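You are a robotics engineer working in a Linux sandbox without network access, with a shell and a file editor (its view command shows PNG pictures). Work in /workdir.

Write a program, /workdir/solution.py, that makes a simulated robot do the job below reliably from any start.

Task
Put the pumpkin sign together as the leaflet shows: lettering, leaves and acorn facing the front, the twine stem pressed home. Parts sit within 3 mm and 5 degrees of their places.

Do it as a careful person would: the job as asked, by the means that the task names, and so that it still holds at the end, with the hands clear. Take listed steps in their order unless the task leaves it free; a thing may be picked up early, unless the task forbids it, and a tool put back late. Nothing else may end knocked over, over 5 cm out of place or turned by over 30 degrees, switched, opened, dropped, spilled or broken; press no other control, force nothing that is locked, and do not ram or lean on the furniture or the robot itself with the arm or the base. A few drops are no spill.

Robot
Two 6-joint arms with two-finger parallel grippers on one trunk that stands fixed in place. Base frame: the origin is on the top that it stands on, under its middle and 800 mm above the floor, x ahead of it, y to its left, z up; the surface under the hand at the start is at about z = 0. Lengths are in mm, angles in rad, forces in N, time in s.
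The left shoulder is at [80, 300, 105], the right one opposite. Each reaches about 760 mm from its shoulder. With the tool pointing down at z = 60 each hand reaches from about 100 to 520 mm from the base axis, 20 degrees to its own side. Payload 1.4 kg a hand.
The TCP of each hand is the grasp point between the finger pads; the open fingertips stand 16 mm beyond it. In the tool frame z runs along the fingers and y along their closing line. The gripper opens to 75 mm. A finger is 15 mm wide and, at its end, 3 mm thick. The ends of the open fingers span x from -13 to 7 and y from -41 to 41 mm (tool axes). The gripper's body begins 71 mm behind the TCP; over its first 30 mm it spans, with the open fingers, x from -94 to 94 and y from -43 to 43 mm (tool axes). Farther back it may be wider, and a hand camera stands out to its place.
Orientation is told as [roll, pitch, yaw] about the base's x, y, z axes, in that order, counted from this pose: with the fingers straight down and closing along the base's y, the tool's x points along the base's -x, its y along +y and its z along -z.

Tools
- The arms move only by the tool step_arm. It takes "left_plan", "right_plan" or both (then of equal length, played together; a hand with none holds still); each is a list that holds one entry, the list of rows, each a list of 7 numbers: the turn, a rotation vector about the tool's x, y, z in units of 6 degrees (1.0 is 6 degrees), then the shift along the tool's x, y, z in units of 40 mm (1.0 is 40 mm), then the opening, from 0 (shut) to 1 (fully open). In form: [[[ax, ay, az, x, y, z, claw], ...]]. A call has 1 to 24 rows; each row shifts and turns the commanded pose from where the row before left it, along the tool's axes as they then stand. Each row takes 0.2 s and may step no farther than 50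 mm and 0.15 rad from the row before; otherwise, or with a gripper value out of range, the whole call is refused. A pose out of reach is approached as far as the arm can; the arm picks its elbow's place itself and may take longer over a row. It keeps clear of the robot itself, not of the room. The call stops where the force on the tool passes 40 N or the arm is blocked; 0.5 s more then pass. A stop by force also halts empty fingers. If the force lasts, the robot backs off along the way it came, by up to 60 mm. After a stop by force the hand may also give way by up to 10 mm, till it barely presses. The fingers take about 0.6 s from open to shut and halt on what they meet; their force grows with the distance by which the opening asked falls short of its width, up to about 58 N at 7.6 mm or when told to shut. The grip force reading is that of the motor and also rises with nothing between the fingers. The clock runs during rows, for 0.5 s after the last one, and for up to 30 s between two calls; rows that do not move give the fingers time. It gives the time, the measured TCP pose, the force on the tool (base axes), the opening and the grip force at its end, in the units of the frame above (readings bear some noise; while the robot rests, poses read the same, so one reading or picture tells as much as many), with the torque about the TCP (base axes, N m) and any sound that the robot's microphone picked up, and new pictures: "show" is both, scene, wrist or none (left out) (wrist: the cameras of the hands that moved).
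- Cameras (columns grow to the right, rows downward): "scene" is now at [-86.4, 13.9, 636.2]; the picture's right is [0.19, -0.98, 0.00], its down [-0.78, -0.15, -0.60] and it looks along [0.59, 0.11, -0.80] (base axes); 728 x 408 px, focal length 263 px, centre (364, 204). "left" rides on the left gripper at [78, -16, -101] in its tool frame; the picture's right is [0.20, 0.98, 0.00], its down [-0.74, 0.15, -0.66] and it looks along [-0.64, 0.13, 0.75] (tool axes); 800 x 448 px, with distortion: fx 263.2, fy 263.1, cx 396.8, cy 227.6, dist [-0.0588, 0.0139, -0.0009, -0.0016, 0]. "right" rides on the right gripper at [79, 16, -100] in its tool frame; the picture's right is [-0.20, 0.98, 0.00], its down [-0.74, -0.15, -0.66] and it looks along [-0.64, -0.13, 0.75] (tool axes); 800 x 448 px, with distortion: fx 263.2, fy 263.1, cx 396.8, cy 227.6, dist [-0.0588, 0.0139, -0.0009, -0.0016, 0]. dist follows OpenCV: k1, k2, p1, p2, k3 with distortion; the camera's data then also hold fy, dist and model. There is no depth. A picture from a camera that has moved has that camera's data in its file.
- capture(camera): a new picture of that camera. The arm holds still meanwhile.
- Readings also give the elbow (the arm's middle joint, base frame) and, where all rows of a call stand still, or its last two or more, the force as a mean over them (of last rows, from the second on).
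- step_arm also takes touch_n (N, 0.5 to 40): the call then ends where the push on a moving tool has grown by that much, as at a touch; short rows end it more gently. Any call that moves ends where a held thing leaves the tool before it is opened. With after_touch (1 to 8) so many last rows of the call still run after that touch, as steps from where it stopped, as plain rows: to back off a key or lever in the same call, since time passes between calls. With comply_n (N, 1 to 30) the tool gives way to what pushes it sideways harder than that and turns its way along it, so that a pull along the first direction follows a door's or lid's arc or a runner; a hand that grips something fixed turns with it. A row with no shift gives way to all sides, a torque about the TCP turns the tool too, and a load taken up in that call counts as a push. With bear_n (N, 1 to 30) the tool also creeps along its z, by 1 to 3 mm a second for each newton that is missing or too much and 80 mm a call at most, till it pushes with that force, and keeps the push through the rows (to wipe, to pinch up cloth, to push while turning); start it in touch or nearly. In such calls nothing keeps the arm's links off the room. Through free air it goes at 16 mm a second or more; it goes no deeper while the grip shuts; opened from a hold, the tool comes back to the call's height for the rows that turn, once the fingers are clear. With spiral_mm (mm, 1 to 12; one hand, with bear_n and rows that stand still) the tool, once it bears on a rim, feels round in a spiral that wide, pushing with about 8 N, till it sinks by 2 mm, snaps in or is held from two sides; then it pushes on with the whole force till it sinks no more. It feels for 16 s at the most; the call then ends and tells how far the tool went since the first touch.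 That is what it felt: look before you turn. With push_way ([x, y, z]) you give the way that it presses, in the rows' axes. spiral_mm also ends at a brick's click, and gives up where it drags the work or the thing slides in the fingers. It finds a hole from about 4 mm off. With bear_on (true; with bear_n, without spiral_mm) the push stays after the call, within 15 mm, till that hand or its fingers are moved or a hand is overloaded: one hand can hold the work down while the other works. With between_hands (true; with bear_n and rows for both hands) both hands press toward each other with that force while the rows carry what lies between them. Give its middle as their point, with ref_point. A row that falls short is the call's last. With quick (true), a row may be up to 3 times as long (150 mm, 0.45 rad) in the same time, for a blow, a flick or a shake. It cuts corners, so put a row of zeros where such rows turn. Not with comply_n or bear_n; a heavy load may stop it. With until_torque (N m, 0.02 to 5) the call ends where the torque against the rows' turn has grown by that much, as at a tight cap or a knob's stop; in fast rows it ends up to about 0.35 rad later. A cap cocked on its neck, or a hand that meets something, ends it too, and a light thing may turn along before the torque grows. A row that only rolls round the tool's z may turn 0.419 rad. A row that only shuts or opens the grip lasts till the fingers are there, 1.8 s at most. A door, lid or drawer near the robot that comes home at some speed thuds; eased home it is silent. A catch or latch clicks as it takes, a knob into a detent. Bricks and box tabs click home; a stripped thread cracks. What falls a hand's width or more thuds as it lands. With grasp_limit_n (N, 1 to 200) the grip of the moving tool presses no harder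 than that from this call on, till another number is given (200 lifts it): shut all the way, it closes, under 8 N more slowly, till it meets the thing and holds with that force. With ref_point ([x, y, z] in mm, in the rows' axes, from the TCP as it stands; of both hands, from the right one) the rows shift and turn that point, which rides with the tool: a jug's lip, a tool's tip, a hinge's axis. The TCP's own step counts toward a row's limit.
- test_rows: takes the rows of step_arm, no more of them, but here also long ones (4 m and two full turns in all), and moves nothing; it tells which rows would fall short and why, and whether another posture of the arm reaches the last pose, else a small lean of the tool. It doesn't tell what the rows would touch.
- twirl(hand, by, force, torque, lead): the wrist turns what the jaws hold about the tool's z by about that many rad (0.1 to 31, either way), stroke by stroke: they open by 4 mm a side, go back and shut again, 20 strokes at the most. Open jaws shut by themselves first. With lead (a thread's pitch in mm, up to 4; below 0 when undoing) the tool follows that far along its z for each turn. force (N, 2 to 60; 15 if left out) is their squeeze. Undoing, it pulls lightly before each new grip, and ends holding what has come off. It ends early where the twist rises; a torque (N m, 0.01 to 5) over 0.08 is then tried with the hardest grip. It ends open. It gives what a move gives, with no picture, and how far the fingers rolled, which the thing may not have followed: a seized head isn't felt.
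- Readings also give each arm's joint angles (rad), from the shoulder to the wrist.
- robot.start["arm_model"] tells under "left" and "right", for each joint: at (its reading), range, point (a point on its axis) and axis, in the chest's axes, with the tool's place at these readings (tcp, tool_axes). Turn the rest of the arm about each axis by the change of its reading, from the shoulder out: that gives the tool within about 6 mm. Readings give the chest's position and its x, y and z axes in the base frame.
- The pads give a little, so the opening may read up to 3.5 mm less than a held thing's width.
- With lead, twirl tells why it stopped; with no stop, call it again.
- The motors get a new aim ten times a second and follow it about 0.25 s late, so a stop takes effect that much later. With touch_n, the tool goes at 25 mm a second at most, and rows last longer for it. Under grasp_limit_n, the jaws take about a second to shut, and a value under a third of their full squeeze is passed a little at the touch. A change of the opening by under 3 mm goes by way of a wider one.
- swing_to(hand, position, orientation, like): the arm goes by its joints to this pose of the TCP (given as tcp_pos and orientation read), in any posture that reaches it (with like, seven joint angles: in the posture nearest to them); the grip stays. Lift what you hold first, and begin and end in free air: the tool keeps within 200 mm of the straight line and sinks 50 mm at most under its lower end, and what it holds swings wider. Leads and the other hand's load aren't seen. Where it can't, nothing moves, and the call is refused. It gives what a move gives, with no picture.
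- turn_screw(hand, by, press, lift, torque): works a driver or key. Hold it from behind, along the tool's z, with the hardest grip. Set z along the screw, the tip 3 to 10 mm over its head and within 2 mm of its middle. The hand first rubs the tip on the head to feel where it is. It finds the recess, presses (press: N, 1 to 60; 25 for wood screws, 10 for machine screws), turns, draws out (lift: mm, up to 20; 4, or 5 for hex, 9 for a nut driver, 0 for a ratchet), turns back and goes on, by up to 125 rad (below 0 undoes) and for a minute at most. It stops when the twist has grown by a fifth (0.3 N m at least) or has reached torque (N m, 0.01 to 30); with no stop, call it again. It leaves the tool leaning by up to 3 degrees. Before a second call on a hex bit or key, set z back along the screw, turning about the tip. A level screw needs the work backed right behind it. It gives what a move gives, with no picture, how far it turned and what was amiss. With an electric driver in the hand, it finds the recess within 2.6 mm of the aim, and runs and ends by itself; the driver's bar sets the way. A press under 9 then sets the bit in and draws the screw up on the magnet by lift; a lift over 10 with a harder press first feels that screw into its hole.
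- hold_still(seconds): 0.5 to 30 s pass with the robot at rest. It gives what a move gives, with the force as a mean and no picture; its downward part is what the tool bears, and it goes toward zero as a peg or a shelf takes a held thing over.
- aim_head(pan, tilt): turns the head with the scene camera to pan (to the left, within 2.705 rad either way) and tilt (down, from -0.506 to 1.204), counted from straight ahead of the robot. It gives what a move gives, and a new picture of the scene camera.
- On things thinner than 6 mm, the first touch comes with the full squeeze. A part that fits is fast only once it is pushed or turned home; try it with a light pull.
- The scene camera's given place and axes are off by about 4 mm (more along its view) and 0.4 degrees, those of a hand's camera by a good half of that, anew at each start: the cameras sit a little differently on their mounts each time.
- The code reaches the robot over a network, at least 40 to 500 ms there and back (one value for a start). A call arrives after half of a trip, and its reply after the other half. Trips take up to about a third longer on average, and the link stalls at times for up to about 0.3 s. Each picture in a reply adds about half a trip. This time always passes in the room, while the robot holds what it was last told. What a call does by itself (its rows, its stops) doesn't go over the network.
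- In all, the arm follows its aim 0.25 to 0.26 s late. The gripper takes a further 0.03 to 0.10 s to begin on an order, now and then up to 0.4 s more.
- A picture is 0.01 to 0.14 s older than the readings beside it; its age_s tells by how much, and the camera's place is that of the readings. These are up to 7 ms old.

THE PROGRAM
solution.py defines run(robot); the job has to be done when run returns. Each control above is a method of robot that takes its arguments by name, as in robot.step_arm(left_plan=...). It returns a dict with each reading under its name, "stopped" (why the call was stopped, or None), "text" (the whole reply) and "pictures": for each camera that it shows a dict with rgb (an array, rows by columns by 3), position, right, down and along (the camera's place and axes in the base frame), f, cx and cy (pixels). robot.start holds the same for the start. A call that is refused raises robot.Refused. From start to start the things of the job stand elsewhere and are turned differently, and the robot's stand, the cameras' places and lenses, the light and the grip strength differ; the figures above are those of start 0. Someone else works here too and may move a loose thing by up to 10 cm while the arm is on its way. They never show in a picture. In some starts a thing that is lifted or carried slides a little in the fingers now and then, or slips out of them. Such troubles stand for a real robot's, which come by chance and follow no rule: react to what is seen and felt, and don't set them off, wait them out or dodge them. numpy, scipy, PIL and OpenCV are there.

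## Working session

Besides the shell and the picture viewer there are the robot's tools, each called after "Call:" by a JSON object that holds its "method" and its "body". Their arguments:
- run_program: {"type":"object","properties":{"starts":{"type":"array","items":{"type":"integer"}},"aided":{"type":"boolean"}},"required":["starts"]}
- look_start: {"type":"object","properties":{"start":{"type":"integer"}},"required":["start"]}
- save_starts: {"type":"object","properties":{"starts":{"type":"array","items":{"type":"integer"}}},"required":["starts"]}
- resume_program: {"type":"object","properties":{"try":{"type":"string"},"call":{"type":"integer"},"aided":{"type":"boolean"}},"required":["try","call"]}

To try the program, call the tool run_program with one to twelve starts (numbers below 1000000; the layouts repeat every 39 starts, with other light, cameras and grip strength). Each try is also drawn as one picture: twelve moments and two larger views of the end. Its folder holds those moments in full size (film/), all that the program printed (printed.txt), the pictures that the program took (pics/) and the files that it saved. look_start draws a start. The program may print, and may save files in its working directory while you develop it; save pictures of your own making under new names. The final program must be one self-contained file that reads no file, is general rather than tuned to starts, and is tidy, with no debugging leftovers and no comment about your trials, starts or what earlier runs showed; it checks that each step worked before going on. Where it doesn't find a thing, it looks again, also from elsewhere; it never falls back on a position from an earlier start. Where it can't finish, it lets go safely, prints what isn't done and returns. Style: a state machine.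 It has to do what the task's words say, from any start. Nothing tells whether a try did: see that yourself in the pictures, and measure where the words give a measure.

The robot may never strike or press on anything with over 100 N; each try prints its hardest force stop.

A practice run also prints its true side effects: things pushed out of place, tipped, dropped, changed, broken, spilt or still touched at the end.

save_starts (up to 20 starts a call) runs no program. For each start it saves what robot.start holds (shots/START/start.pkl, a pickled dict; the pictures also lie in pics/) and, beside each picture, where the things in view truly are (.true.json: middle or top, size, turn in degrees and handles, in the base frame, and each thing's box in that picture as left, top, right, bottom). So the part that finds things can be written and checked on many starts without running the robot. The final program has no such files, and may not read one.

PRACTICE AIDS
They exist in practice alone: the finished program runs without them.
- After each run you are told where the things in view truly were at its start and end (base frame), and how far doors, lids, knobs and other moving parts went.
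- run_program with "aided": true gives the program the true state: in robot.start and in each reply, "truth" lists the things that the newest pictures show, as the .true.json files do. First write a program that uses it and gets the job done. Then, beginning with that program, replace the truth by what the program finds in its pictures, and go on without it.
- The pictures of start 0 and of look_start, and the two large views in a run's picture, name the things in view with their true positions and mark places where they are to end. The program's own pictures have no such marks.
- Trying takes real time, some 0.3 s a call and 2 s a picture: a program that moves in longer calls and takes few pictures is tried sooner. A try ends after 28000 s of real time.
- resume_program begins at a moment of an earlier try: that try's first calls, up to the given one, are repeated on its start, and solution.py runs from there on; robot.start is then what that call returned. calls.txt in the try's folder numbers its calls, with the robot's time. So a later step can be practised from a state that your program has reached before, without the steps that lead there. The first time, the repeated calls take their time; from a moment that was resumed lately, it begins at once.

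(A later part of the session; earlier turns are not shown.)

Call:
{"method": "run_program", "body": {"starts": [45,54,58,59,64,67,41,60]}}

```text
start 45: the program ran to its end; ended at 926 s after 571 calls; force stops 0; side effects: none; picture: runs/017_start45/film.png
truly, at the start (base frame, mm): slotted sign foot middle [212.0, -158.0, 16.0], turned -117.0 degrees; pumpkin-shaped sign board middle [282.0, 69.0, 87.0], turned -96.0 degrees; acorn spray middle [368.0, -228.0, 11.0], turned 61.0 degrees; twine stem middle [391.0, -248.0, 10.0], turned -42.0 degrees; mini pumpkin middle [427.0, 330.0, 36.0], turned -47.0 degrees; mini pumpkin middle [490.0, 345.0, 36.0], turned 141.0 degrees; wooden crate middle [460.0, 410.0, 55.0], turned 0.0 degrees; mini pumpkin middle [280.0, 345.0, 36.0], turned -5.0 degrees; tall foam gourd middle [480.0, 417.0, 75.0], turned 134.0 degrees; sign trimmings board middle [293.0, -381.0, 13.0], turned -82.0 degrees; tall foam gourd middle [270.0, 417.0, 75.0], turned -76.0 degrees; sign leaflet middle [520.0, -136.0, 133.0], turned -89.0 degrees; wooden crate middle [250.0, 410.0, 55.0], turned 0.0 degrees; mini pumpkin middle [217.0, 330.0, 36.0], turned 118.0 degrees; tall foam gourd middle [440.0, 492.0, 76.0], turned 39.0 degrees; short battery candle middle [610.0, 280.0, 50.0], turned 0.0 degrees
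truly, at the end (base frame, mm): slotted sign foot middle [142.0, -4.0, 16.0], turned -90.0 degrees; pumpkin-shaped sign board middle [142.0, -5.0, 92.0], turned -90.0 degrees; acorn spray middle [135.0, 51.0, 198.0], turned -91.0 degrees; leaf spray middle [142.0, -60.0, 198.0], turned -90.0 degrees; twine stem middle [142.0, -4.0, 178.0], turned -100.0 degrees; tall foam gourd middle [270.0, 417.0, 75.0], turned -76.0 degrees; wooden crate middle [250.0, 410.0, 55.0], turned 0.0 degrees; mini pumpkin middle [217.0, 330.0, 36.0], turned 118.0 degrees; mini pumpkin middle [280.0, 345.0, 36.0], turned -5.0 degrees; sign trimmings board middle [293.0, -381.0, 13.0], turned -82.0 degrees; tall foam gourd middle [440.0, 492.0, 76.0], turned 39.0 degrees; fabric maple leaf middle [215.0, -563.0, 0.0], its own corners [[256.0, -549.0, 0.0], [178.0, -539.0, 0.0], [169.0, -583.0, 0.0], [254.0, -594.0, 0.0]], 100% lying open; fabric maple leaf middle [352.0, -552.0, 0.0], its own corners [[369.0, -592.0, 0.0], [373.0, -514.0, 0.0], [329.0, -508.0, 0.0], [324.0, -593.0, 0.0]], 100% lying open; tall foam gourd middle [480.0, 417.0, 75.0], turned 134.0 degrees; mini pumpkin middle [427.0, 330.0, 36.0], turned -47.0 degrees; wooden crate middle [460.0, 410.0, 55.0], turned 0.0 degrees
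truly, parts that move: lantern door turns from 0 (shut) to 120 (open) degrees: 0 at the start, 0 to 0 on the way, 0 at the end
The sign is put together.
real 1591 cpu 229 {'aim_head': 3, 'step_arm': 813, 'hold_still': 133, 'capture': 269}

start 54: the program ran to its end; ended at 880 s after 563 calls; force stops 0; side effects: none; picture: runs/017_start54/film.png
truly, at the start (base frame, mm): slotted sign foot middle [235.0, 8.0, 16.0], turned 178.0 degrees; pumpkin-shaped sign board middle [317.0, 234.0, 87.0], turned -103.0 degrees; acorn spray middle [238.0, -121.0, 16.0], turned 34.0 degrees; leaf spray middle [274.0, -253.0, 51.0], turned -94.0 degrees; twine stem middle [497.0, -205.0, 10.0], turned -95.0 degrees; sign trimmings board middle [334.0, -258.0, 13.0], turned -94.0 degrees; sign rest middle [317.0, 234.0, 14.0], turned -103.0 degrees; mini pumpkin middle [330.0, 445.0, 36.0], turned -5.0 degrees; fabric maple leaf middle [402.0, -452.0, 0.0], its own corners [[419.0, -492.0, 0.0], [423.0, -414.0, 0.0], [379.0, -408.0, 0.0], [374.0, -493.0, 0.0]], 100% lying open; mini pumpkin middle [267.0, 430.0, 36.0], turned 118.0 degrees; mini pumpkin middle [540.0, 445.0, 36.0], turned 141.0 degrees; tall foam gourd middle [320.0, 517.0, 75.0], turned -76.0 degrees; wooden crate middle [300.0, 510.0, 55.0], turned 0.0 degrees; fabric maple leaf middle [265.0, -463.0, 0.0], its own corners [[306.0, -449.0, 0.0], [228.0, -439.0, 0.0], [219.0, -483.0, 0.0], [304.0, -494.0, 0.0]], 100% lying open; wooden crate middle [510.0, 510.0, 55.0], turned 0.0 degrees; fabric maple leaf middle [517.0, -485.0, 0.0], its own corners [[538.0, -524.0, 0.0], [535.0, -445.0, 0.0], [490.0, -444.0, 0.0], [493.0, -529.0, 0.0]], 100% lying open
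truly, at the end (base frame, mm): slotted sign foot middle [149.0, -8.0, 16.0], turned 88.0 degrees; pumpkin-shaped sign board middle [148.0, -8.0, 92.0], turned -92.0 degrees; acorn spray middle [143.0, 48.0, 198.0], turned -92.0 degrees; leaf spray middle [147.0, -64.0, 198.0], turned -92.0 degrees; twine stem middle [148.0, -8.0, 178.0], turned -136.0 degrees; tall foam gourd middle [320.0, 517.0, 75.0], turned -76.0 degrees; mini pumpkin middle [267.0, 430.0, 36.0], turned 118.0 degrees; wooden crate middle [300.0, 510.0, 55.0], turned 0.0 degrees; mini pumpkin middle [330.0, 445.0, 36.0], turned -5.0 degrees; fabric maple leaf middle [265.0, -463.0, 0.0], its own corners [[306.0, -449.0, 0.0], [228.0, -439.0, 0.0], [219.0, -483.0, 0.0], [304.0, -494.0, 0.0]], 100% lying open; sign rest middle [317.0, 234.0, 14.0], turned -103.0 degrees; fabric maple leaf middle [332.0, -551.0, 0.0], its own corners [[334.0, -595.0, 0.0], [366.0, -522.0, 0.0], [326.0, -501.0, 0.0], [292.0, -580.0, 0.0]], 100% lying open; fabric maple leaf middle [402.0, -452.0, 0.0], its own corners [[419.0, -492.0, 0.0], [423.0, -414.0, 0.0], [379.0, -408.0, 0.0], [374.0, -493.0, 0.0]], 100% lying open; sign trimmings board middle [334.0, -258.0, 13.0], turned -94.0 degrees; wooden crate middle [510.0, 510.0, 55.0], turned 0.0 degrees; tall foam gourd middle [530.0, 517.0, 75.0], turned 134.0 degrees
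truly, parts that move: lantern door turns from 0 (shut) to 120 (open) degrees: 0 at the start, 0 to 0 on the way, 0 at the end; middle bench drawer slides from 0 (shut) to 360 (open) mm: 0 at the start, 0 to 0 on the way, 0 at the end
the right arm was stopped: stopped in row 12 (right hand): the held thing left the tool; the commanded pose is now the measured one
The sign is put together.
real 1433 cpu 161 {'aim_head': 2, 'step_arm': 769, 'hold_still': 133, 'capture': 264}

start 58: the program ran to its end; ended at 796 s after 389 calls; force stops 0; side effects: none; picture: runs/017_start58/film.png
truly, at the start (base frame, mm): slotted sign foot middle [212.0, 188.0, 16.0], turned 124.0 degrees; pumpkin-shaped sign board middle [286.0, 437.0, 87.0], turned -92.0 degrees; acorn spray middle [113.0, -41.0, 16.0], turned -55.0 degrees; leaf spray middle [230.0, -55.0, 51.0], turned -90.0 degrees; twine stem middle [340.0, 0.0, 39.0], turned 0.0 degrees; fabric maple leaf middle [352.0, -252.0, 0.0], its own corners [[369.0, -292.0, 0.0], [373.0, -214.0, 0.0], [329.0, -208.0, 0.0], [324.0, -293.0, 0.0]], 100% lying open; fabric maple leaf middle [467.0, -285.0, 0.0], its own corners [[488.0, -324.0, 0.0], [485.0, -245.0, 0.0], [440.0, -244.0, 0.0], [443.0, -329.0, 0.0]], 100% lying open; sign leaflet middle [504.0, 138.0, 133.0], turned -90.0 degrees; fabric maple leaf middle [397.0, -387.0, 0.0], its own corners [[402.0, -431.0, 0.0], [429.0, -357.0, 0.0], [388.0, -338.0, 0.0], [358.0, -418.0, 0.0]], 100% lying open; fabric maple leaf middle [282.0, -351.0, 0.0], its own corners [[284.0, -395.0, 0.0], [316.0, -322.0, 0.0], [276.0, -301.0, 0.0], [242.0, -380.0, 0.0]], 100% lying open; fabric maple leaf middle [515.0, -419.0, 0.0], its own corners [[482.0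, -390.0, 0.0], [512.0, -463.0, 0.0], [555.0, -448.0, 0.0], [522.0, -369.0, 0.0]], 100% lying open; large pine cone middle [575.0, -234.0, 31.0], turned 0.0 degrees; fabric maple leaf middle [215.0, -263.0, 0.0], its own corners [[256.0, -249.0, 0.0], [178.0, -239.0, 0.0], [169.0, -283.0, 0.0], [254.0, -294.0, 0.0]], 100% lying open; large pine cone middle [620.0, -306.0, 33.0], turned 70.0 degrees; large pine cone middle [605.0, -400.0, 35.0], turned 140.0 degrees; sign rest middle [286.0, 437.0, 14.0], turned -92.0 degrees
truly, at the end (base frame, mm): slotted sign foot middle [131.0, -3.0, 16.0], turned 89.0 degrees; pumpkin-shaped sign board middle [281.0, 459.0, 87.0], turned -93.0 degrees; acorn spray middle [325.0, 207.0, 16.0], turned 3.0 degrees; leaf spray middle [230.0, -55.0, 51.0], turned -90.0 degrees; twine stem middle [340.0, 0.0, 39.0], turned 0.0 degrees; sign rest middle [282.0, 460.0, 14.0], turned -93.0 degrees; fabric maple leaf middle [209.0, -458.0, 0.0], its own corners [[252.0, -459.0, 0.0], [183.0, -422.0, 0.0], [159.0, -460.0, 0.0], [235.0, -500.0, 0.0]], 100% lying open; fabric maple leaf middle [282.0, -351.0, 0.0], its own corners [[284.0, -395.0, 0.0], [316.0, -322.0, 0.0], [276.0, -301.0, 0.0], [242.0, -380.0, 0.0]], 100% lying open; fabric maple leaf middle [215.0, -263.0, 0.0], its own corners [[256.0, -249.0, 0.0], [178.0, -239.0, 0.0], [169.0, -283.0, 0.0], [254.0, -294.0, 0.0]], 100% lying open; fabric maple leaf middle [397.0, -387.0, 0.0], its own corners [[402.0, -431.0, 0.0], [429.0, -357.0, 0.0], [388.0, -338.0, 0.0], [358.0, -418.0, 0.0]], 100% lying open; mini pumpkin middle [280.0, 645.0, 36.0], turned -5.0 degrees; fabric maple leaf middle [352.0, -252.0, 0.0], its own corners [[369.0, -292.0, 0.0], [373.0, -214.0, 0.0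], [329.0, -208.0, 0.0], [324.0, -293.0, 0.0]], 100% lying open; tall foam gourd middle [270.0, 717.0, 75.0], turned -76.0 degrees; wooden crate middle [250.0, 710.0, 55.0], turned 0.0 degrees; fabric maple leaf middle [467.0, -285.0, 0.0], its own corners [[488.0, -324.0, 0.0], [485.0, -245.0, 0.0], [440.0, -244.0, 0.0], [443.0, -329.0, 0.0]], 100% lying open
truly, parts that move: middle bench drawer slides from 0 (shut) to 360 (open) mm: 0 at the start, 0 to 0 on the way, 0 at the end; lantern door turns from 0 (shut) to 120 (open) degrees: 0 at the start, 0 to 0 on the way, 0 at the end
the left arm finds no free way
the board has moved
the board has moved
the board has moved
the board has moved
the board has moved
the board has moved
the board has moved
Not in place: board, stem, acorn spray, leaf spray
real 1423 cpu 215 {'aim_head': 3, 'step_arm': 796, 'hold_still': 100, 'capture': 130}

start 59: the program ran to its end; ended at 1011 s after 600 calls; force stops 0; side effects: none; picture: runs/017_start59/film.png
truly, at the start (base frame, mm): slotted sign foot middle [253.0, 217.0, 16.0], turned 123.0 degrees; pumpkin-shaped sign board middle [300.0, 482.0, 87.0], turned -75.0 degrees; acorn spray middle [595.0, -120.0, 16.0], turned 21.0 degrees; leaf spray middle [244.0, -21.0, 51.0], turned -80.0 degrees; twine stem middle [343.0, 52.0, 39.0], turned 10.0 degrees; fabric maple leaf middle [447.0, -337.0, 0.0], its own corners [[452.0, -381.0, 0.0], [479.0, -307.0, 0.0], [438.0, -288.0, 0.0], [408.0, -368.0, 0.0]], 100% lying open; fabric maple leaf middle [332.0, -301.0, 0.0], its own corners [[334.0, -345.0, 0.0], [366.0, -272.0, 0.0], [326.0, -251.0, 0.0], [292.0, -330.0, 0.0]], 100% lying open; fabric maple leaf middle [402.0, -202.0, 0.0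], its own corners [[419.0, -242.0, 0.0], [423.0, -164.0, 0.0], [379.0, -158.0, 0.0], [374.0, -243.0, 0.0]], 100% lying open; sign leaflet middle [558.0, 240.0, 133.0], turned -82.0 degrees; fabric maple leaf middle [517.0, -235.0, 0.0], its own corners [[538.0, -274.0, 0.0], [535.0, -195.0, 0.0], [490.0, -194.0, 0.0], [493.0, -279.0, 0.0]], 100% lying open; fabric maple leaf middle [265.0, -213.0, 0.0], its own corners [[306.0, -199.0, 0.0], [228.0, -189.0, 0.0], [219.0, -233.0, 0.0], [304.0, -244.0, 0.0]], 100% lying open; fabric maple leaf middle [259.0, -408.0, 0.0], its own corners [[302.0, -409.0, 0.0], [233.0, -372.0, 0.0], [209.0, -410.0, 0.0], [285.0, -450.0, 0.0]], 100% lying open; fabric maple leaf middle [565.0, -369.0, 0.0], its own corners [[532.0, -340.0, 0.0], [562.0, -413.0, 0.0], [605.0, -398.0, 0.0], [572.0, -319.0, 0.0]], 100% lying open; sign rest middle [300.0, 482.0, 14.0], turned -75.0 degrees; large pine cone middle [625.0, -184.0, 31.0], turned 0.0 degrees; large pine cone middle [655.0, -350.0, 35.0], turned 140.0 degrees
truly, at the end (base frame, mm): slotted sign foot middle [125.0, 4.0, 16.0], turned 92.0 degrees; pumpkin-shaped sign board middle [125.0, 4.0, 92.0], turned -88.0 degrees; acorn spray middle [116.0, 60.0, 198.0], turned -89.0 degrees; leaf spray middle [126.0, -51.0, 198.0], turned -88.0 degrees; twine stem middle [125.0, 4.0, 178.0], turned 104.0 degrees; fabric maple leaf middle [259.0, -408.0, 0.0], its own corners [[302.0, -409.0, 0.0], [233.0, -372.0, 0.0], [209.0, -410.0, 0.0], [285.0, -450.0, 0.0]], 100% lying open; sign rest middle [300.0, 482.0, 14.0], turned -75.0 degrees; fabric maple leaf middle [332.0, -301.0, 0.0], its own corners [[334.0, -345.0, 0.0], [366.0, -272.0, 0.0], [326.0, -251.0, 0.0], [292.0, -330.0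, 0.0]], 100% lying open; fabric maple leaf middle [265.0, -213.0, 0.0], its own corners [[306.0, -199.0, 0.0], [228.0, -189.0, 0.0], [219.0, -233.0, 0.0], [304.0, -244.0, 0.0]], 100% lying open; fabric maple leaf middle [447.0, -337.0, 0.0], its own corners [[452.0, -381.0, 0.0], [479.0, -307.0, 0.0], [438.0, -288.0, 0.0], [408.0, -368.0, 0.0]], 100% lying open; fabric maple leaf middle [402.0, -202.0, 0.0], its own corners [[419.0, -242.0, 0.0], [423.0, -164.0, 0.0], [379.0, -158.0, 0.0], [374.0, -243.0, 0.0]], 100% lying open
truly, parts that move: lantern door turns from 0 (shut) to 120 (open) degrees: 0 at the start, 0 to 0 on the way, 0 at the end
the right hand does not get to the acorn spray
The sign is put together.
real 1708 cpu 238 {'aim_head': 3, 'step_arm': 853, 'hold_still': 147, 'capture': 308}

start 64: the program ran to its end; ended at 880 s after 531 calls; force stops 0; side effects: none; picture: runs/017_start64/film.png
truly, at the start (base frame, mm): slotted sign foot middle [309.0, -160.0, 16.0], turned -7.0 degrees; pumpkin-shaped sign board middle [352.0, 57.0, 87.0], turned -111.0 degrees; acorn spray middle [545.0, -426.0, 16.0], turned 21.0 degrees; leaf spray middle [247.0, -371.0, 51.0], turned -97.0 degrees; twine stem middle [464.0, -331.0, 10.0], turned -102.0 degrees; mini pumpkin middle [330.0, 345.0, 36.0], turned -5.0 degrees; fabric maple leaf middle [265.0, -563.0, 0.0], its own corners [[306.0, -549.0, 0.0], [228.0, -539.0, 0.0], [219.0, -583.0, 0.0], [304.0, -594.0, 0.0]], 100% lying open; tall foam gourd middle [320.0, 417.0, 75.0], turned -76.0 degrees; mini pumpkin middle [267.0, 330.0, 36.0], turned 118.0 degrees; wooden crate middle [300.0, 410.0, 55.0], turned 0.0 degrees; fabric maple leaf middle [332.0, -651.0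, 0.0], its own corners [[334.0, -695.0, 0.0], [366.0, -622.0, 0.0], [326.0, -601.0, 0.0], [292.0, -680.0, 0.0]], 100% lying open; mini pumpkin middle [540.0, 345.0, 36.0], turned 141.0 degrees; wooden crate middle [510.0, 410.0, 55.0], turned 0.0 degrees; tall foam gourd middle [530.0, 417.0, 75.0], turned 134.0 degrees; fabric maple leaf middle [259.0, -758.0, 0.0], its own corners [[302.0, -759.0, 0.0], [233.0, -722.0, 0.0], [209.0, -760.0, 0.0], [285.0, -800.0, 0.0]], 100% lying open; tall foam gourd middle [490.0, 492.0, 76.0], turned 39.0 degrees
truly, at the end (base frame, mm): slotted sign foot middle [176.0, 6.0, 16.0], turned 91.0 degrees; pumpkin-shaped sign board middle [176.0, 5.0, 92.0], turned -89.0 degrees; acorn spray middle [167.0, 61.0, 198.0], turned -86.0 degrees; leaf spray middle [176.0, -50.0, 198.0], turned -90.0 degrees; twine stem middle [176.0, 6.0, 178.0], turned 14.0 degrees; tall foam gourd middle [320.0, 417.0, 75.0], turned -76.0 degrees; wooden crate middle [300.0, 410.0, 55.0], turned 0.0 degrees; mini pumpkin middle [267.0, 330.0, 36.0], turned 118.0 degrees; sign trimmings board middle [307.0, -378.0, 13.0], turned -97.0 degrees; mini pumpkin middle [330.0, 345.0, 36.0], turned -5.0 degrees; fabric maple leaf middle [265.0, -563.0, 0.0], its own corners [[306.0, -549.0, 0.0], [228.0, -539.0, 0.0], [219.0, -583.0, 0.0], [304.0, -594.0, 0.0]], 100% lying open; tall foam gourd middle [490.0, 492.0, 76.0], turned 39.0 degrees; fabric maple leaf middle [402.0, -552.0, 0.0], its own corners [[419.0, -592.0, 0.0], [423.0, -514.0, 0.0], [379.0, -508.0, 0.0], [374.0, -593.0, 0.0]], 100% lying open; mini pumpkin middle [477.0, 330.0, 36.0], turned -47.0 degrees; tall foam gourd middle [530.0, 417.0, 75.0], turned 134.0 degrees; wooden crate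 middle [510.0, 410.0, 55.0], turned 0.0 degrees
truly, parts that move: right bench drawer slides from 0 (shut) to 360 (open) mm: 0 at the start, 0 to 0 on the way, 0 at the end; lantern door turns from 0 (shut) to 120 (open) degrees: 0 at the start, 0 to 0 on the way, 0 at the end; middle bench drawer slides from 0 (shut) to 360 (open) mm: 0 at the start, 0 to 0 on the way, 0 at the end
The sign is put together.
real 1488 cpu 193 {'aim_head': 3, 'step_arm': 764, 'hold_still': 128, 'capture': 243}

start 67: the program ran to its end; ended at 1116 s after 562 calls; force stops 0; side effects: none; picture: runs/017_start67/film.png
truly, at the start (base frame, mm): slotted sign foot middle [288.0, -224.0, 16.0], turned 157.0 degrees; pumpkin-shaped sign board middle [258.0, 50.0, 87.0], turned -58.0 degrees; acorn spray middle [304.0, -542.0, 16.0], turned 7.0 degrees; leaf spray middle [238.0, -403.0, 51.0], turned -87.0 degrees; twine stem middle [346.0, -344.0, 39.0], turned 3.0 degrees; mini pumpkin middle [427.0, 280.0, 36.0], turned -47.0 degrees; wooden crate middle [460.0, 360.0, 55.0], turned 0.0 degrees; tall foam gourd middle [480.0, 367.0, 75.0], turned 134.0 degrees; mini pumpkin middle [490.0, 295.0, 36.0], turned 141.0 degrees; mini pumpkin middle [280.0, 295.0, 36.0], turned -5.0 degrees; fabric maple leaf middle [215.0, -613.0, 0.0], its own corners [[256.0, -599.0, 0.0], [178.0, -589.0, 0.0], [169.0, -633.0, 0.0], [254.0, -644.0, 0.0]], 100% lying open; tall foam gourd middle [270.0, 367.0, 75.0], turned -76.0 degrees; tall foam gourd middle [440.0, 442.0, 76.0], turned 39.0 degrees; wooden crate middle [250.0, 360.0, 55.0], turned 0.0 degrees; mini pumpkin middle [217.0, 280.0, 36.0], turned 118.0 degrees; sign trimmings board middle [298.0,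 -401.0, 13.0], turned -87.0 degrees
truly, at the end (base frame, mm): slotted sign foot middle [136.0, -47.0, 16.0], turned -90.0 degrees; pumpkin-shaped sign board middle [135.0, -47.0, 92.0], turned -90.0 degrees; acorn spray middle [127.0, 8.0, 198.0], turned -89.0 degrees; leaf spray middle [135.0, -103.0, 198.0], turned -90.0 degrees; twine stem middle [135.0, -47.0, 178.0], turned 69.0 degrees; tall foam gourd middle [270.0, 367.0, 75.0], turned -76.0 degrees; wooden crate middle [250.0, 360.0, 55.0], turned 0.0 degrees; mini pumpkin middle [280.0, 295.0, 36.0], turned -5.0 degrees; mini pumpkin middle [217.0, 280.0, 36.0], turned 118.0 degrees; sign trimmings board middle [298.0, -401.0, 13.0], turned -87.0 degrees; tall foam gourd middle [440.0, 442.0, 76.0], turned 39.0 degrees; tall foam gourd middle [480.0, 367.0, 75.0], turned 134.0 degrees; wooden crate middle [460.0, 360.0, 55.0], turned 0.0 degrees; fabric maple leaf middle [215.0, -613.0, 0.0], its own corners [[256.0, -599.0, 0.0], [178.0, -589.0, 0.0], [169.0, -633.0, 0.0], [254.0, -644.0, 0.0]], 100% lying open; fabric maple leaf middle [352.0, -602.0, 0.0], its own corners [[369.0, -642.0, 0.0], [373.0, -564.0, 0.0], [329.0, -558.0, 0.0], [324.0, -643.0, 0.0]], 100% lying open; mini pumpkin middle [490.0, 295.0, 36.0], turned 141.0 degrees
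truly, parts that move: lantern door turns from 0 (shut) to 120 (open) degrees: 0 at the start, 0 to 0 on the way, 0 at the end
The sign is put together.
real 1812 cpu 256 {'aim_head': 3, 'step_arm': 902, 'hold_still': 160, 'capture': 302}

start 41: the program ran to its end; ended at 1063 s after 621 calls; force stops 0; side effects: none; picture: runs/017_start41/film.png
truly, at the start (base frame, mm): slotted sign foot middle [356.0, -35.0, 16.0], turned -179.0 degrees; pumpkin-shaped sign board middle [362.0, 156.0, 87.0], turned -103.0 degrees; acorn spray middle [325.0, -112.0, 11.0], turned 157.0 degrees; leaf spray middle [245.0, -261.0, 51.0], turned -92.0 degrees; twine stem middle [443.0, -198.0, 10.0], turned 88.0 degrees; sign trimmings board middle [305.0, -264.0, 13.0], turned -92.0 degrees; mini pumpkin middle [330.0, 395.0, 36.0], turned -5.0 degrees; sign rest middle [362.0, 156.0, 14.0], turned -103.0 degrees; mini pumpkin middle [267.0, 380.0, 36.0], turned 118.0 degrees; mini pumpkin middle [540.0, 395.0, 36.0], turned 141.0 degrees; tall foam gourd middle [320.0, 467.0, 75.0], turned -76.0 degrees; wooden crate middle [300.0, 460.0, 55.0], turned 0.0 degrees; wooden crate middle [510.0, 460.0, 55.0], turned 0.0 degrees; tall foam gourd middle [530.0, 467.0, 75.0], turned 134.0 degrees; fabric maple leaf middle [402.0, -502.0, 0.0], its own corners [[419.0, -542.0, 0.0], [423.0, -464.0, 0.0], [379.0, -458.0, 0.0], [374.0, -543.0, 0.0]], 100% lying open; tall foam gourd middle [490.0, 542.0, 76.0], turned 39.0 degrees
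truly, at the end (base frame, mm): slotted sign foot middle [209.0, 5.0, 16.0], turned -90.0 degrees; pumpkin-shaped sign board middle [209.0, 4.0, 92.0], turned -90.0 degrees; acorn spray middle [201.0, 60.0, 198.0], turned -90.0 degrees; leaf spray middle [209.0, -51.0, 198.0], turned -89.0 degrees; twine stem middle [209.0, 4.0, 178.0], turned -75.0 degrees; tall foam gourd middle [320.0, 467.0, 75.0], turned -76.0 degrees; wooden crate middle [300.0, 460.0, 55.0], turned 0.0 degrees; mini pumpkin middle [267.0, 380.0, 36.0], turned 118.0 degrees; mini pumpkin middle [330.0, 395.0, 36.0], turned -5.0 degrees; fabric maple leaf middle [265.0, -513.0, 0.0], its own corners [[306.0, -499.0, 0.0], [228.0, -489.0, 0.0], [219.0, -533.0, 0.0], [304.0, -544.0, 0.0]], 100% lying open; sign trimmings board middle [305.0, -264.0, 13.0], turned -92.0 degrees; fabric maple leaf middle [402.0, -502.0, 0.0], its own corners [[419.0, -542.0, 0.0], [423.0, -464.0, 0.0], [379.0, -458.0, 0.0], [374.0, -543.0, 0.0]], 100% lying open; mini pumpkin middle [477.0, 380.0, 36.0], turned -47.0 degrees; fabric maple leaf middle [332.0, -601.0, 0.0], its own corners [[334.0, -645.0, 0.0], [366.0, -572.0, 0.0], [326.0, -551.0, 0.0], [292.0, -630.0, 0.0]], 100% lying open; tall foam gourd middle [490.0, 542.0, 76.0], turned 39.0 degrees; tall foam gourd middle [530.0, 467.0, 75.0], turned 134.0 degrees
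truly, parts that move: lantern door turns from 0 (shut) to 120 (open) degrees: 0 at the start, 0 to 0 on the way, 0 at the end; middle bench drawer slides from 0 (shut) to 360 (open) mm: 0 at the start, 0 to 0 on the way, 0 at the end; left bench drawer slides from 0 (shut) to 360 (open) mm: 0 at the start, 0 to 0 on the way, 0 at the end
the acorn spray cannot be put in place as it is held
The sign is put together.
real 1807 cpu 275 {'aim_head': 2, 'step_arm': 934, 'hold_still': 145, 'capture': 268}

start 60: the program ran to its end; ended at 499 s after 182 calls; force stops 8, the hardest at 42 N; side effects: none; picture: runs/017_start60/film.png
truly, at the start (base frame, mm): slotted sign foot middle [267.0, 204.0, 16.0], turned -135.0 degrees; pumpkin-shaped sign board middle [307.0, 465.0, 87.0], turned -86.0 degrees; acorn spray middle [188.0, 19.0, 16.0], turned -115.0 degrees; leaf spray middle [293.0, 3.0, 51.0], turned -98.0 degrees; twine stem middle [421.0, 126.0, 11.0], turned -13.0 degrees; fabric maple leaf middle [447.0, -337.0, 0.0], its own corners [[452.0, -381.0, 0.0], [479.0, -307.0, 0.0], [438.0, -288.0, 0.0], [408.0, -368.0, 0.0]], 100% lying open; fabric maple leaf middle [332.0, -301.0, 0.0], its own corners [[334.0, -345.0, 0.0], [366.0, -272.0, 0.0], [326.0, -251.0, 0.0], [292.0, -330.0, 0.0]], 100% lying open; fabric maple leaf middle [402.0, -202.0, 0.0], its own corners [[419.0, -242.0, 0.0], [423.0, -164.0, 0.0], [379.0, -158.0, 0.0], [374.0, -243.0, 0.0]], 100% lying open; fabric maple leaf middle [517.0, -235.0, 0.0], its own corners [[538.0, -274.0, 0.0], [535.0, -195.0, 0.0], [490.0, -194.0, 0.0], [493.0, -279.0, 0.0]], 100% lying open; fabric maple leaf middle [265.0, -213.0, 0.0], its own corners [[306.0, -199.0, 0.0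], [228.0, -189.0, 0.0], [219.0, -233.0, 0.0], [304.0, -244.0, 0.0]], 100% lying open; sign leaflet middle [578.0, 181.0, 133.0], turned -89.0 degrees; sign rest middle [307.0, 465.0, 14.0], turned -86.0 degrees; fabric maple leaf middle [259.0, -408.0, 0.0], its own corners [[302.0, -409.0, 0.0], [233.0, -372.0, 0.0], [209.0, -410.0, 0.0], [285.0, -450.0, 0.0]], 100% lying open; fabric maple leaf middle [565.0, -369.0, 0.0], its own corners [[532.0, -340.0, 0.0], [562.0, -413.0, 0.0], [605.0, -398.0, 0.0], [572.0, -319.0, 0.0]], 100% lying open; large pine cone middle [625.0, -184.0, 31.0], turned 0.0 degrees; large pine cone middle [655.0, -350.0, 35.0], turned 140.0 degrees
truly, at the end (base frame, mm): slotted sign foot middle [267.0, 204.0, 16.0], turned -135.0 degrees; pumpkin-shaped sign board middle [309.0, 470.0, 87.0], turned -87.0 degrees; acorn spray middle [122.0, 419.0, 16.0], turned 45.0 degrees; leaf spray middle [293.0, 3.0, 51.0], turned -98.0 degrees; twine stem middle [421.0, 126.0, 11.0], turned -13.0 degrees; sign rest middle [309.0, 469.0, 14.0], turned -86.0 degrees; fabric maple leaf middle [259.0, -408.0, 0.0], its own corners [[302.0, -409.0, 0.0], [233.0, -372.0, 0.0], [209.0, -410.0, 0.0], [285.0, -450.0, 0.0]], 100% lying open; fabric maple leaf middle [332.0, -301.0, 0.0], its own corners [[334.0, -345.0, 0.0], [366.0, -272.0, 0.0], [326.0, -251.0, 0.0], [292.0, -330.0, 0.0]], 100% lying open; fabric maple leaf middle [265.0, -213.0, 0.0], its own corners [[306.0, -199.0, 0.0], [228.0, -189.0, 0.0], [219.0, -233.0, 0.0], [304.0, -244.0, 0.0]], 100% lying open; mini pumpkin middle [267.0, 680.0, 36.0], turned 118.0 degrees; fabric maple leaf middle [447.0, -337.0, 0.0], its own corners [[452.0, -381.0, 0.0], [479.0, -307.0, 0.0], [438.0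, -288.0, 0.0], [408.0, -368.0, 0.0]], 100% lying open; mini pumpkin middle [330.0, 695.0, 36.0], turned -5.0 degrees; fabric maple leaf middle [402.0, -202.0, 0.0], its own corners [[419.0, -242.0, 0.0], [423.0, -164.0, 0.0], [379.0, -158.0, 0.0], [374.0, -243.0, 0.0]], 100% lying open
truly, parts that move: lantern door turns from 0 (shut) to 120 (open) degrees: 0 at the start, 0 to 0 on the way, 0 at the end; middle bench drawer slides from 0 (shut) to 360 (open) mm: 0 at the start, 0 to 0 on the way, 0 at the end; right bench drawer slides from 0 (shut) to 360 (open) mm: 0 at the start, 0 to 0 on the way, 0 at the end
the left arm was stopped: stopped in row 3 (left hand): the force on the tool passed its limit at 41 N (the readings are from after the stop); the commanded pose is now the measured one
the left arm was stopped: stopped in row 2 (left hand): the force on the tool passed its limit at 42 N (the readings are from after the stop); the commanded pose is now the measured one
the left arm was stopped: stopped in row 7 (left hand): the force on the tool passed its limit at 41 N (the readings are from after the stop); the commanded pose is now the measured one
the left arm was stopped: stopped in row 2 (left hand): the force on the tool passed its limit at 41 N (the readings are from after the stop); the commanded pose is now the measured one
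the left arm was stopped: stopped in row 2 (left hand): the force on the tool passed its limit at 40 N (the readings are from after the stop); the commanded pose is now the measured one
the left arm was stopped: stopped in row 9 (left hand): the force on the tool passed its limit at 40 N (the readings are from after the stop); the commanded pose is now the measured one
the left arm was stopped: stopped in row 2 (left hand): the force on the tool passed its limit at 42 N (the readings are from after the stop); the commanded pose is now the measured one
the left arm was stopped: stopped in row 9 (left hand): the force on the tool passed its limit at 42 N (the readings are from after the stop); the commanded pose is now the measured one
Not in place: foot, board, stem, acorn spray, leaf spray
real 915 cpu 203 {'aim_head': 2, 'step_arm': 425, 'hold_still': 47, 'capture': 62}
```

```bash
cd /workdir && grep -vE "look|settle" runs/017_start60/log.txt | cut -c1-150 | tail -n 45; echo; grep -vE "look|settle|discover" runs/017_start58/log.txt | cut -c1-150 | sed -n '8,70p'
```

```text
 100 368 STATE move_aside acorn spray
 103 374 detour ('left', 5, array([117.47, 513.57,   8.12]))
 121 408 take left acorn spray width 6.2 5 miss [ 0.36 -0.07  0.34 -0.   -0.   -0.  ]
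 125 412 lifted [-0.16  0.06 29.62] [ 0.4  0.5 -1.8] 6.2
 125 412 STATE deliver acorn spray
 132 433 !! stopped in row 3 (left hand): the force on the tool passed its limit at 41 N (the readings are from after the stop); the commanded pose is
 132 433 TROUBLE the left arm was stopped: stopped in row 3 (left hand): the force on the tool passed its limit at 41 N (the readings are from after t
 132 433 STATE recover acorn spray
 134 435 STATE choose acorn spray
 134 435 STATE deliver acorn spray
 138 440 !! stopped in row 2 (left hand): the force on the tool passed its limit at 42 N (the readings are from after the stop); the commanded pose is
 138 440 TROUBLE the left arm was stopped: stopped in row 2 (left hand): the force on the tool passed its limit at 42 N (the readings are from after t
 138 440 STATE recover acorn spray
 140 442 STATE choose acorn spray
 140 442 STATE deliver acorn spray
 141 444 !! stopped in row 7 (left hand): the force on the tool passed its limit at 41 N (the readings are from after the stop); the commanded pose is
 141 444 TROUBLE the left arm was stopped: stopped in row 7 (left hand): the force on the tool passed its limit at 41 N (the readings are from after t
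 141 444 STATE recover acorn spray
 143 446 STATE choose acorn spray
 143 446 STATE deliver acorn spray
 147 451 !! stopped in row 2 (left hand): the force on the tool passed its limit at 41 N (the readings are from after the stop); the commanded pose is
 147 451 TROUBLE the left arm was stopped: stopped in row 2 (left hand): the force on the tool passed its limit at 41 N (the readings are from after t
 147 451 STATE recover acorn spray
 149 453 STATE choose acorn spray
 149 453 STATE deliver acorn spray
 153 458 !! stopped in row 2 (left hand): the force on the tool passed its limit at 40 N (the readings are from after the stop); the commanded pose is
 153 458 TROUBLE the left arm was stopped: stopped in row 2 (left hand): the force on the tool passed its limit at 40 N (the readings are from after t
 153 458 STATE recover acorn spray
 155 460 STATE choose acorn spray
 155 460 STATE deliver acorn spray
 156 463 !! stopped in row 9 (left hand): the force on the tool passed its limit at 40 N (the readings are from after the stop); the commanded pose is
 156 463 TROUBLE the left arm was stopped: stopped in row 9 (left hand): the force on the tool passed its limit at 40 N (the readings are from after t
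 156 463 STATE recover acorn spray
 158 465 STATE choose acorn spray
 158 465 STATE deliver acorn spray
 162 470 !! stopped in row 2 (left hand): the force on the tool passed its limit at 42 N (the readings are from after the stop); the commanded pose is
 162 470 TROUBLE the left arm was stopped: stopped in row 2 (left hand): the force on the tool passed its limit at 42 N (the readings are from after t
 162 470 STATE recover acorn spray
 164 472 STATE choose acorn spray
 164 472 STATE deliver acorn spray
 165 475 !! stopped in row 9 (left hand): the force on the tool passed its limit at 42 N (the readings are from after the stop); the commanded pose is
 165 475 TROUBLE the left arm was stopped: stopped in row 9 (left hand): the force on the tool passed its limit at 42 N (the readings are from after t
 165 475 STATE give_up acorn spray
 175 489 set down [ -4.09 -11.03  -4.7   -0.01   0.02  -0.04] [1.5 0.5 5.2]
 181 494 STATE finish acorn spray

  57 200 inspect acorn spray [ 411.13 -588.9     2.35]
  68 239 inspect acorn spray [420.22   4.02  75.44]
  87 297 inspect acorn spray [109.37 -54.66  27.36]
  93 328 site [130.   0.   0.]
  93 328 STATE choose None
  93 328 STATE move_aside acorn spray
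  96 332 detour ('left', 15, array([320.35, 243.42,   7.8 ]))
 116 364 take left acorn spray width 13.3 15 miss [ 0.52 -0.99 -1.82  0.    0.   -0.  ]
 120 367 lifted [ 0.01  0.15 28.29] [ 2.7 -1.6 -2.2] 13.3
 120 367 STATE deliver acorn spray
 127 378 set down [ 1.84  0.27  2.44 -0.01 -0.01  0.01] [2.9 0.7 5.5]
 133 383 STATE choose acorn spray
 133 383 STATE fetch foot
 137 391 pick (np.float64(2.4903630029508115), 'left', 29.5)
 149 406 take left foot width 29.4 29.5 miss [-0.05 -0.05  0.08 -0.    0.    0.  ]
 153 409 lifted [ 1.01 -0.47 18.04] [-3.5  2.8 -9.7] 29.3
 155 411 STATE deliver foot
 155 411 deliver 2.59
 163 424 set down [ 1.45 -0.24  2.17 -0.   -0.    0.  ] [ 0.5 -2.6  6.8]
 169 430 STATE choose foot
 169 430 STATE fetch board
 177 446 pick (np.float64(0.9992079889287819), 'left', 18)
 178 450 TROUBLE the left arm finds no free way
 178 450 STATE recover board
 180 455 STATE choose board
 180 455 STATE fetch board
 184 460 pick (np.float64(0.6271325822014095), 'left', 18)
 196 477 take left board width 17.7 18 miss [-0.57  0.14 -0.49 -0.   -0.   -0.01]
 200 481 lifted [ 1.28 -0.96 32.68] [-1.1  2.4 -5.3] 17.7
 202 482 STATE deliver board
 202 482 deliver -inf
 215 515 TROUBLE the board has moved
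 215 515 STATE recover board
 217 518 STATE choose board
 217 518 STATE deliver board
 217 518 deliver -inf
 234 551 TROUBLE the board has moved
 234 551 STATE recover board
 236 554 STATE choose board
 236 554 STATE deliver board
 236 554 deliver -inf
 251 583 TROUBLE the board has moved
 251 583 STATE recover board
 253 586 STATE choose board
 253 586 STATE deliver board
 253 586 deliver -inf
 272 617 TROUBLE the board has moved
 272 617 STATE recover board
 274 621 STATE choose board
 274 621 STATE deliver board
 274 621 deliver -inf
 289 651 TROUBLE the board has moved
 289 651 STATE recover board
 291 653 STATE choose board
 291 653 STATE deliver board
 291 653 deliver -inf
 307 683 TROUBLE the board has moved
 307 683 STATE recover board
 309 686 STATE choose board
 309 686 STATE deliver board
 309 686 deliver -inf
 326 717 TROUBLE the board has moved
 326 717 STATE give_up board
```

View /workdir/runs/017_start60/film.png

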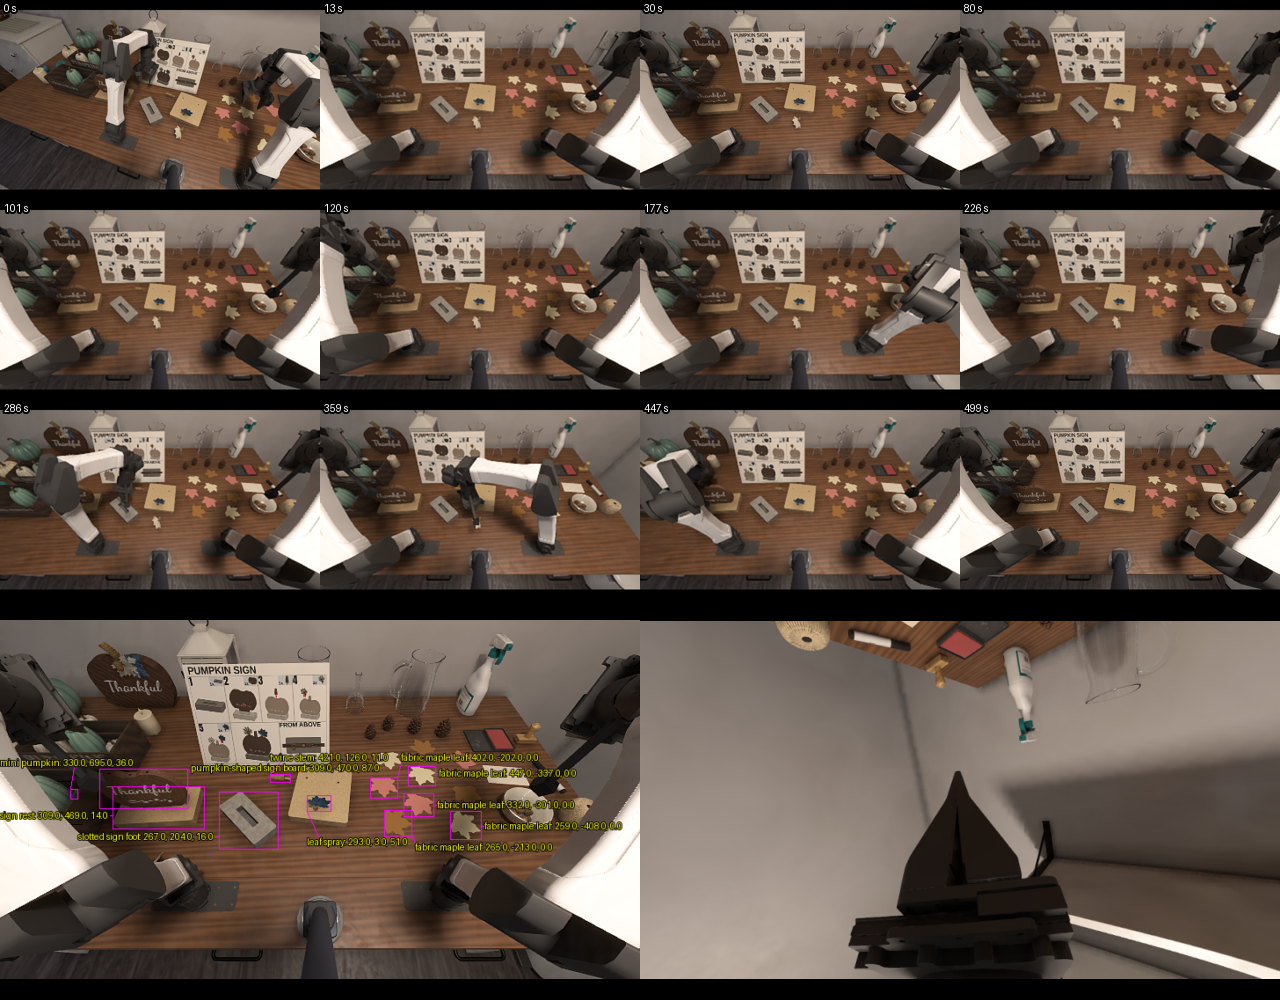

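```bash
cd /workdir && awk '$1>=125 && $1<=141' runs/017_start60/log.txt | cut -c1-130; cat dev/calls.py; python dev/calls.py 017_start60 126 134 | cut -c1-220; grep -vE "settle" runs/017_start60/log.txt | head -60 | cut -c1-140 | grep -v look
```

```text
 125 412       settle 1 2.5 [-0.16  0.06  0.62]
 125 412 lifted [-0.16  0.06 29.62] [ 0.4  0.5 -1.8] 6.2
 125 412 STATE deliver acorn spray
 131 431    look 32 left acorn:0.70/-0.04/1.4 
 132 433 !! stopped in row 3 (left hand): the force on the tool passed its limit at 41 N (the readings are from after the stop); t
 132 433 TROUBLE the left arm was stopped: stopped in row 3 (left hand): the force on the tool passed its limit at 41 N (the readi
 132 433 STATE recover acorn spray
 134 435 STATE choose acorn spray
 134 435 STATE deliver acorn spray
 137 438    look 33 left acorn:0.74/-0.01/0.1 
 138 440 !! stopped in row 2 (left hand): the force on the tool passed its limit at 42 N (the readings are from after the stop); t
 138 440 TROUBLE the left arm was stopped: stopped in row 2 (left hand): the force on the tool passed its limit at 42 N (the readi
 138 440 STATE recover acorn spray
 140 442 STATE choose acorn spray
 140 442 STATE deliver acorn spray
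 141 444 !! stopped in row 7 (left hand): the force on the tool passed its limit at 41 N (the readings are from after the stop); t
 141 444 TROUBLE the left arm was stopped: stopped in row 7 (left hand): the force on the tool passed its limit at 41 N (the readi
 141 444 STATE recover acorn spray
exec(open('/workdir/dev/replay.py').read())
start,L,calls=looks(sys.argv[1]); a,b=int(sys.argv[2]),int(sys.argv[3])
aim={h:read_T(start,h) for h in('left','right')}
for n,name,k,r in calls:
    for h in aim:
        if h+'_plan' in k:
            for row in k[h+'_plan'][0]: aim[h]=aim[h]@nudge(np.r_[np.array(row[3:6])*40,np.array(row[:3])*math.radians(6)])
            if a<=n<=b:
                T=read_T(r,h); print(n,h[0],len(k[h+'_plan'][0]),'t%.1f'%r['t'],'pos',T[:3,3].round(1),'lag',(T-aim[h])[:3,3].round(1),np.degrees(T[:3,:3]@step_between(aim[h],T)[3:]).round(1),'F',r[h+'_wrist_force'],'w',r[h+'_width'],r['stopped'] or '')
126 l 24 t418.9 pos [321.6 151.6 310.2] lag [-0.6 -3.  -3.8] [ 0.5 -0.2 -0.6] F [-1.1, -1.2, -4.0] w 6.2 
127 l 24 t424.3 pos [316.8 432.  241.6] lag [ 1.1 -0.7 -2.8] [ 0.   0.2 -0.9] F [-1.4, -1.2, -4.2] w 6.2 
128 l 24 t429.7 pos [189.9 537.7 134.1] lag [ 8.4 12.7 27.6] [ 7.1 -5.8  1.3] F [-4.7, -4.2, 14.4] w 6.2 
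129 l 2 t430.6 pos [201.5 533.2 121.4] lag [25.  30.4 57.9] [ 15.8 -11.9   2.5] F [-8.8, -7.2, 28.9] w 6.2 
132 l 3 t433.5 pos [206.4 542.4 133.5] lag [29.9 41.3 93.8] [ 22.8 -17.4   6.2] F [-2.6, -1.2, 2.7] w 6.2 stopped in row 3 (left hand): the force on the tool passed its limit at 41 N (the readings are from after the stop
133 l 2 t434.6 pos [204.6 538.6 137. ] lag [22.5 32.5 84.9] [ 19.5 -15.9   5.8] F [-3.9, -1.7, -1.2] w 6.2 
134 l 2 t435.6 pos [205.7 538.8 154. ] lag [17.4 25.5 83.7] [ 18.6 -15.3   5.5] F [-2.8, -1.4, -3.2] w 6.2 
   0   0 STATE wake None
   9  16 STATE survey None
  11  17    discover foot 0.86 0.52 1.0 [270.56 205.27  24.93] [-0.  0.  1.]
  11  17    discover tray 0.98 0.46 1.0 [356.    -3.34  19.74] [-0. -0.  1.]
  11  17    discover rest 0.96 0.35 0.93 [284.55 465.06  20.26] [-0.  0.  1.]
  11  17    discover leaflet 0.99 0.72 1.0 [559.29 181.37 132.65] [-0.01 -0.5   0.87]
  17  29 inspect acorn spray [471.49 222.92  36.16]
  20  52    discover acorn spray 0.55 0.31 0.73 [474.32 210.51  24.97] [-0.86 -0.47  0.18]
  24  67    discover acorn spray 0.55 0.26 0.74 [472.4  206.8   33.42] [-0.95 -0.26  0.17]
  24  67 inspect leaf spray [289.31   9.02  53.56]
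  28  86    discover leaf spray 0.84 0.32 0.98 [280.53   8.42  66.89] [ 0. -0.  1.]
  31  94 inspect stem [420.12 139.78  10.1 ]
  35 106    discover stem 0.95 0.45 1.0 [409.23 138.94  10.04] [-0.    1.   -0.06]
  43 127 inspect acorn spray [496.29  29.7   32.38]
  46 151    discover acorn spray 0.59 0.27 0.36 [504.61  32.79  25.68] [-0.71 -0.61 -0.35]
  50 165    discover acorn spray 0.45 0.15 0.97 [465.56  13.04  53.07] [-0.71 -0.22  0.67]
  50 165 inspect acorn spray [ 227.58 -618.12   12.23]
  54 179    discover acorn spray 0.57 0.16 0.33 [ 350.97 -622.92   39.7 ] [-0.45  0.84 -0.29]
  57 188    discover acorn spray 0.37 0.08 0.72 [ 302.31 -503.63   38.91] [0.3  0.87 0.39]
  61 201 inspect acorn spray [470.23 193.32  45.31]
  66 232    discover acorn spray 0.47 0.02 0.44 [485.64 135.69  23.72] [-0.77 -0.47 -0.42]
  70 248    discover acorn spray 0.48 0.09 0.8 [459.69 176.04  54.26] [-0.48 -0.42  0.77]
  73 259 inspect acorn spray [254.49 146.08  59.77]
  76 286    discover acorn spray 0.59 0.1 0.07 [297.71 233.72   4.23] [ 0.12 -0.92  0.39]
  79 298    discover acorn spray 0.66 0.3 0.41 [308.48 260.42  34.92] [-0.34  0.78  0.53]
  94 336 inspect acorn spray [162.13  19.61  26.08]
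  97 359    discover acorn spray 0.87 0.58 1.0 [162.77  19.72  25.13] [-0.64  0.71  0.3 ]
 100 368 site [170.   0.   0.]
 100 368 STATE choose None
 100 368 STATE move_aside acorn spray
 103 374 detour ('left', 5, array([117.47, 513.57,   8.12]))
```

```bash
cd /workdir && awk '$1>=169 && $1<=235' runs/017_start58/log.txt | cut -c1-150 | grep -v settle
```

```text
 169 430    look 37 left tray:0.80/0.47/2.0 foot:0.94/0.52/3.1 leaf:0.89/0.21/2.2 stem:0.94/0.44/1.6 
 169 430 STATE choose foot
 169 430 STATE fetch board
 174 442    look 38 left rest:0.66/0.20/7.7 MISSED board
 177 446    discover rest 0.81 0.31 0.86 [247.17 472.2   20.46] [-0.   -0.01  1.  ]
 177 446    look 39 left rest:0.80/0.31/30.0 board:0.86/0.19/29.4 leafl:1.00/0.95/2.7 
 177 446 pick (np.float64(0.9992079889287819), 'left', 18)
 178 450 TROUBLE the left arm finds no free way
 178 450 STATE recover board
 180 455 STATE choose board
 180 455 STATE fetch board
 184 460    look 40 left rest:0.99/0.52/1.5 board:0.87/0.18/1.3 
 184 460 pick (np.float64(0.6271325822014095), 'left', 18)
 188 469    look 41 left rest:0.83/0.66/1.7 board:0.92/0.25/1.2 
 192 472    look 42 left rest:1.00/0.69/0.9 board:0.93/0.26/0.9 
 196 477 take left board width 17.7 18 miss [-0.57  0.14 -0.49 -0.   -0.   -0.01]
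 200 481 lifted [ 1.28 -0.96 32.68] [-1.1  2.4 -5.3] 17.7
 202 482    look 43 left rest:1.00/0.60/1.3 board:0.87/0.26/1.6 
 202 482 STATE deliver board
 202 482 deliver -inf
 208 500    look 44 left board:0.79/0.27/0.8 leafl:0.84/0.53/2.0 
 211 508    look 45 right board:0.92/0.28/9.0 
 215 515    look 46 right board:0.92/0.30/17.5 leafl:0.88/0.51/1.5 
 215 515 TROUBLE the board has moved
 215 515 STATE recover board
 217 518 STATE choose board
 217 518 STATE deliver board
 217 518 deliver -inf
 224 532    look 47 left board:0.75/0.19/2.1 leafl:0.88/0.47/0.7 
 229 542    look 48 right tray:0.96/0.39/0.7 board:0.69/0.15/10.8 
 234 551    look 49 right board:0.90/0.31/16.9 
 234 551 TROUBLE the board has moved
 234 551 STATE recover board
```

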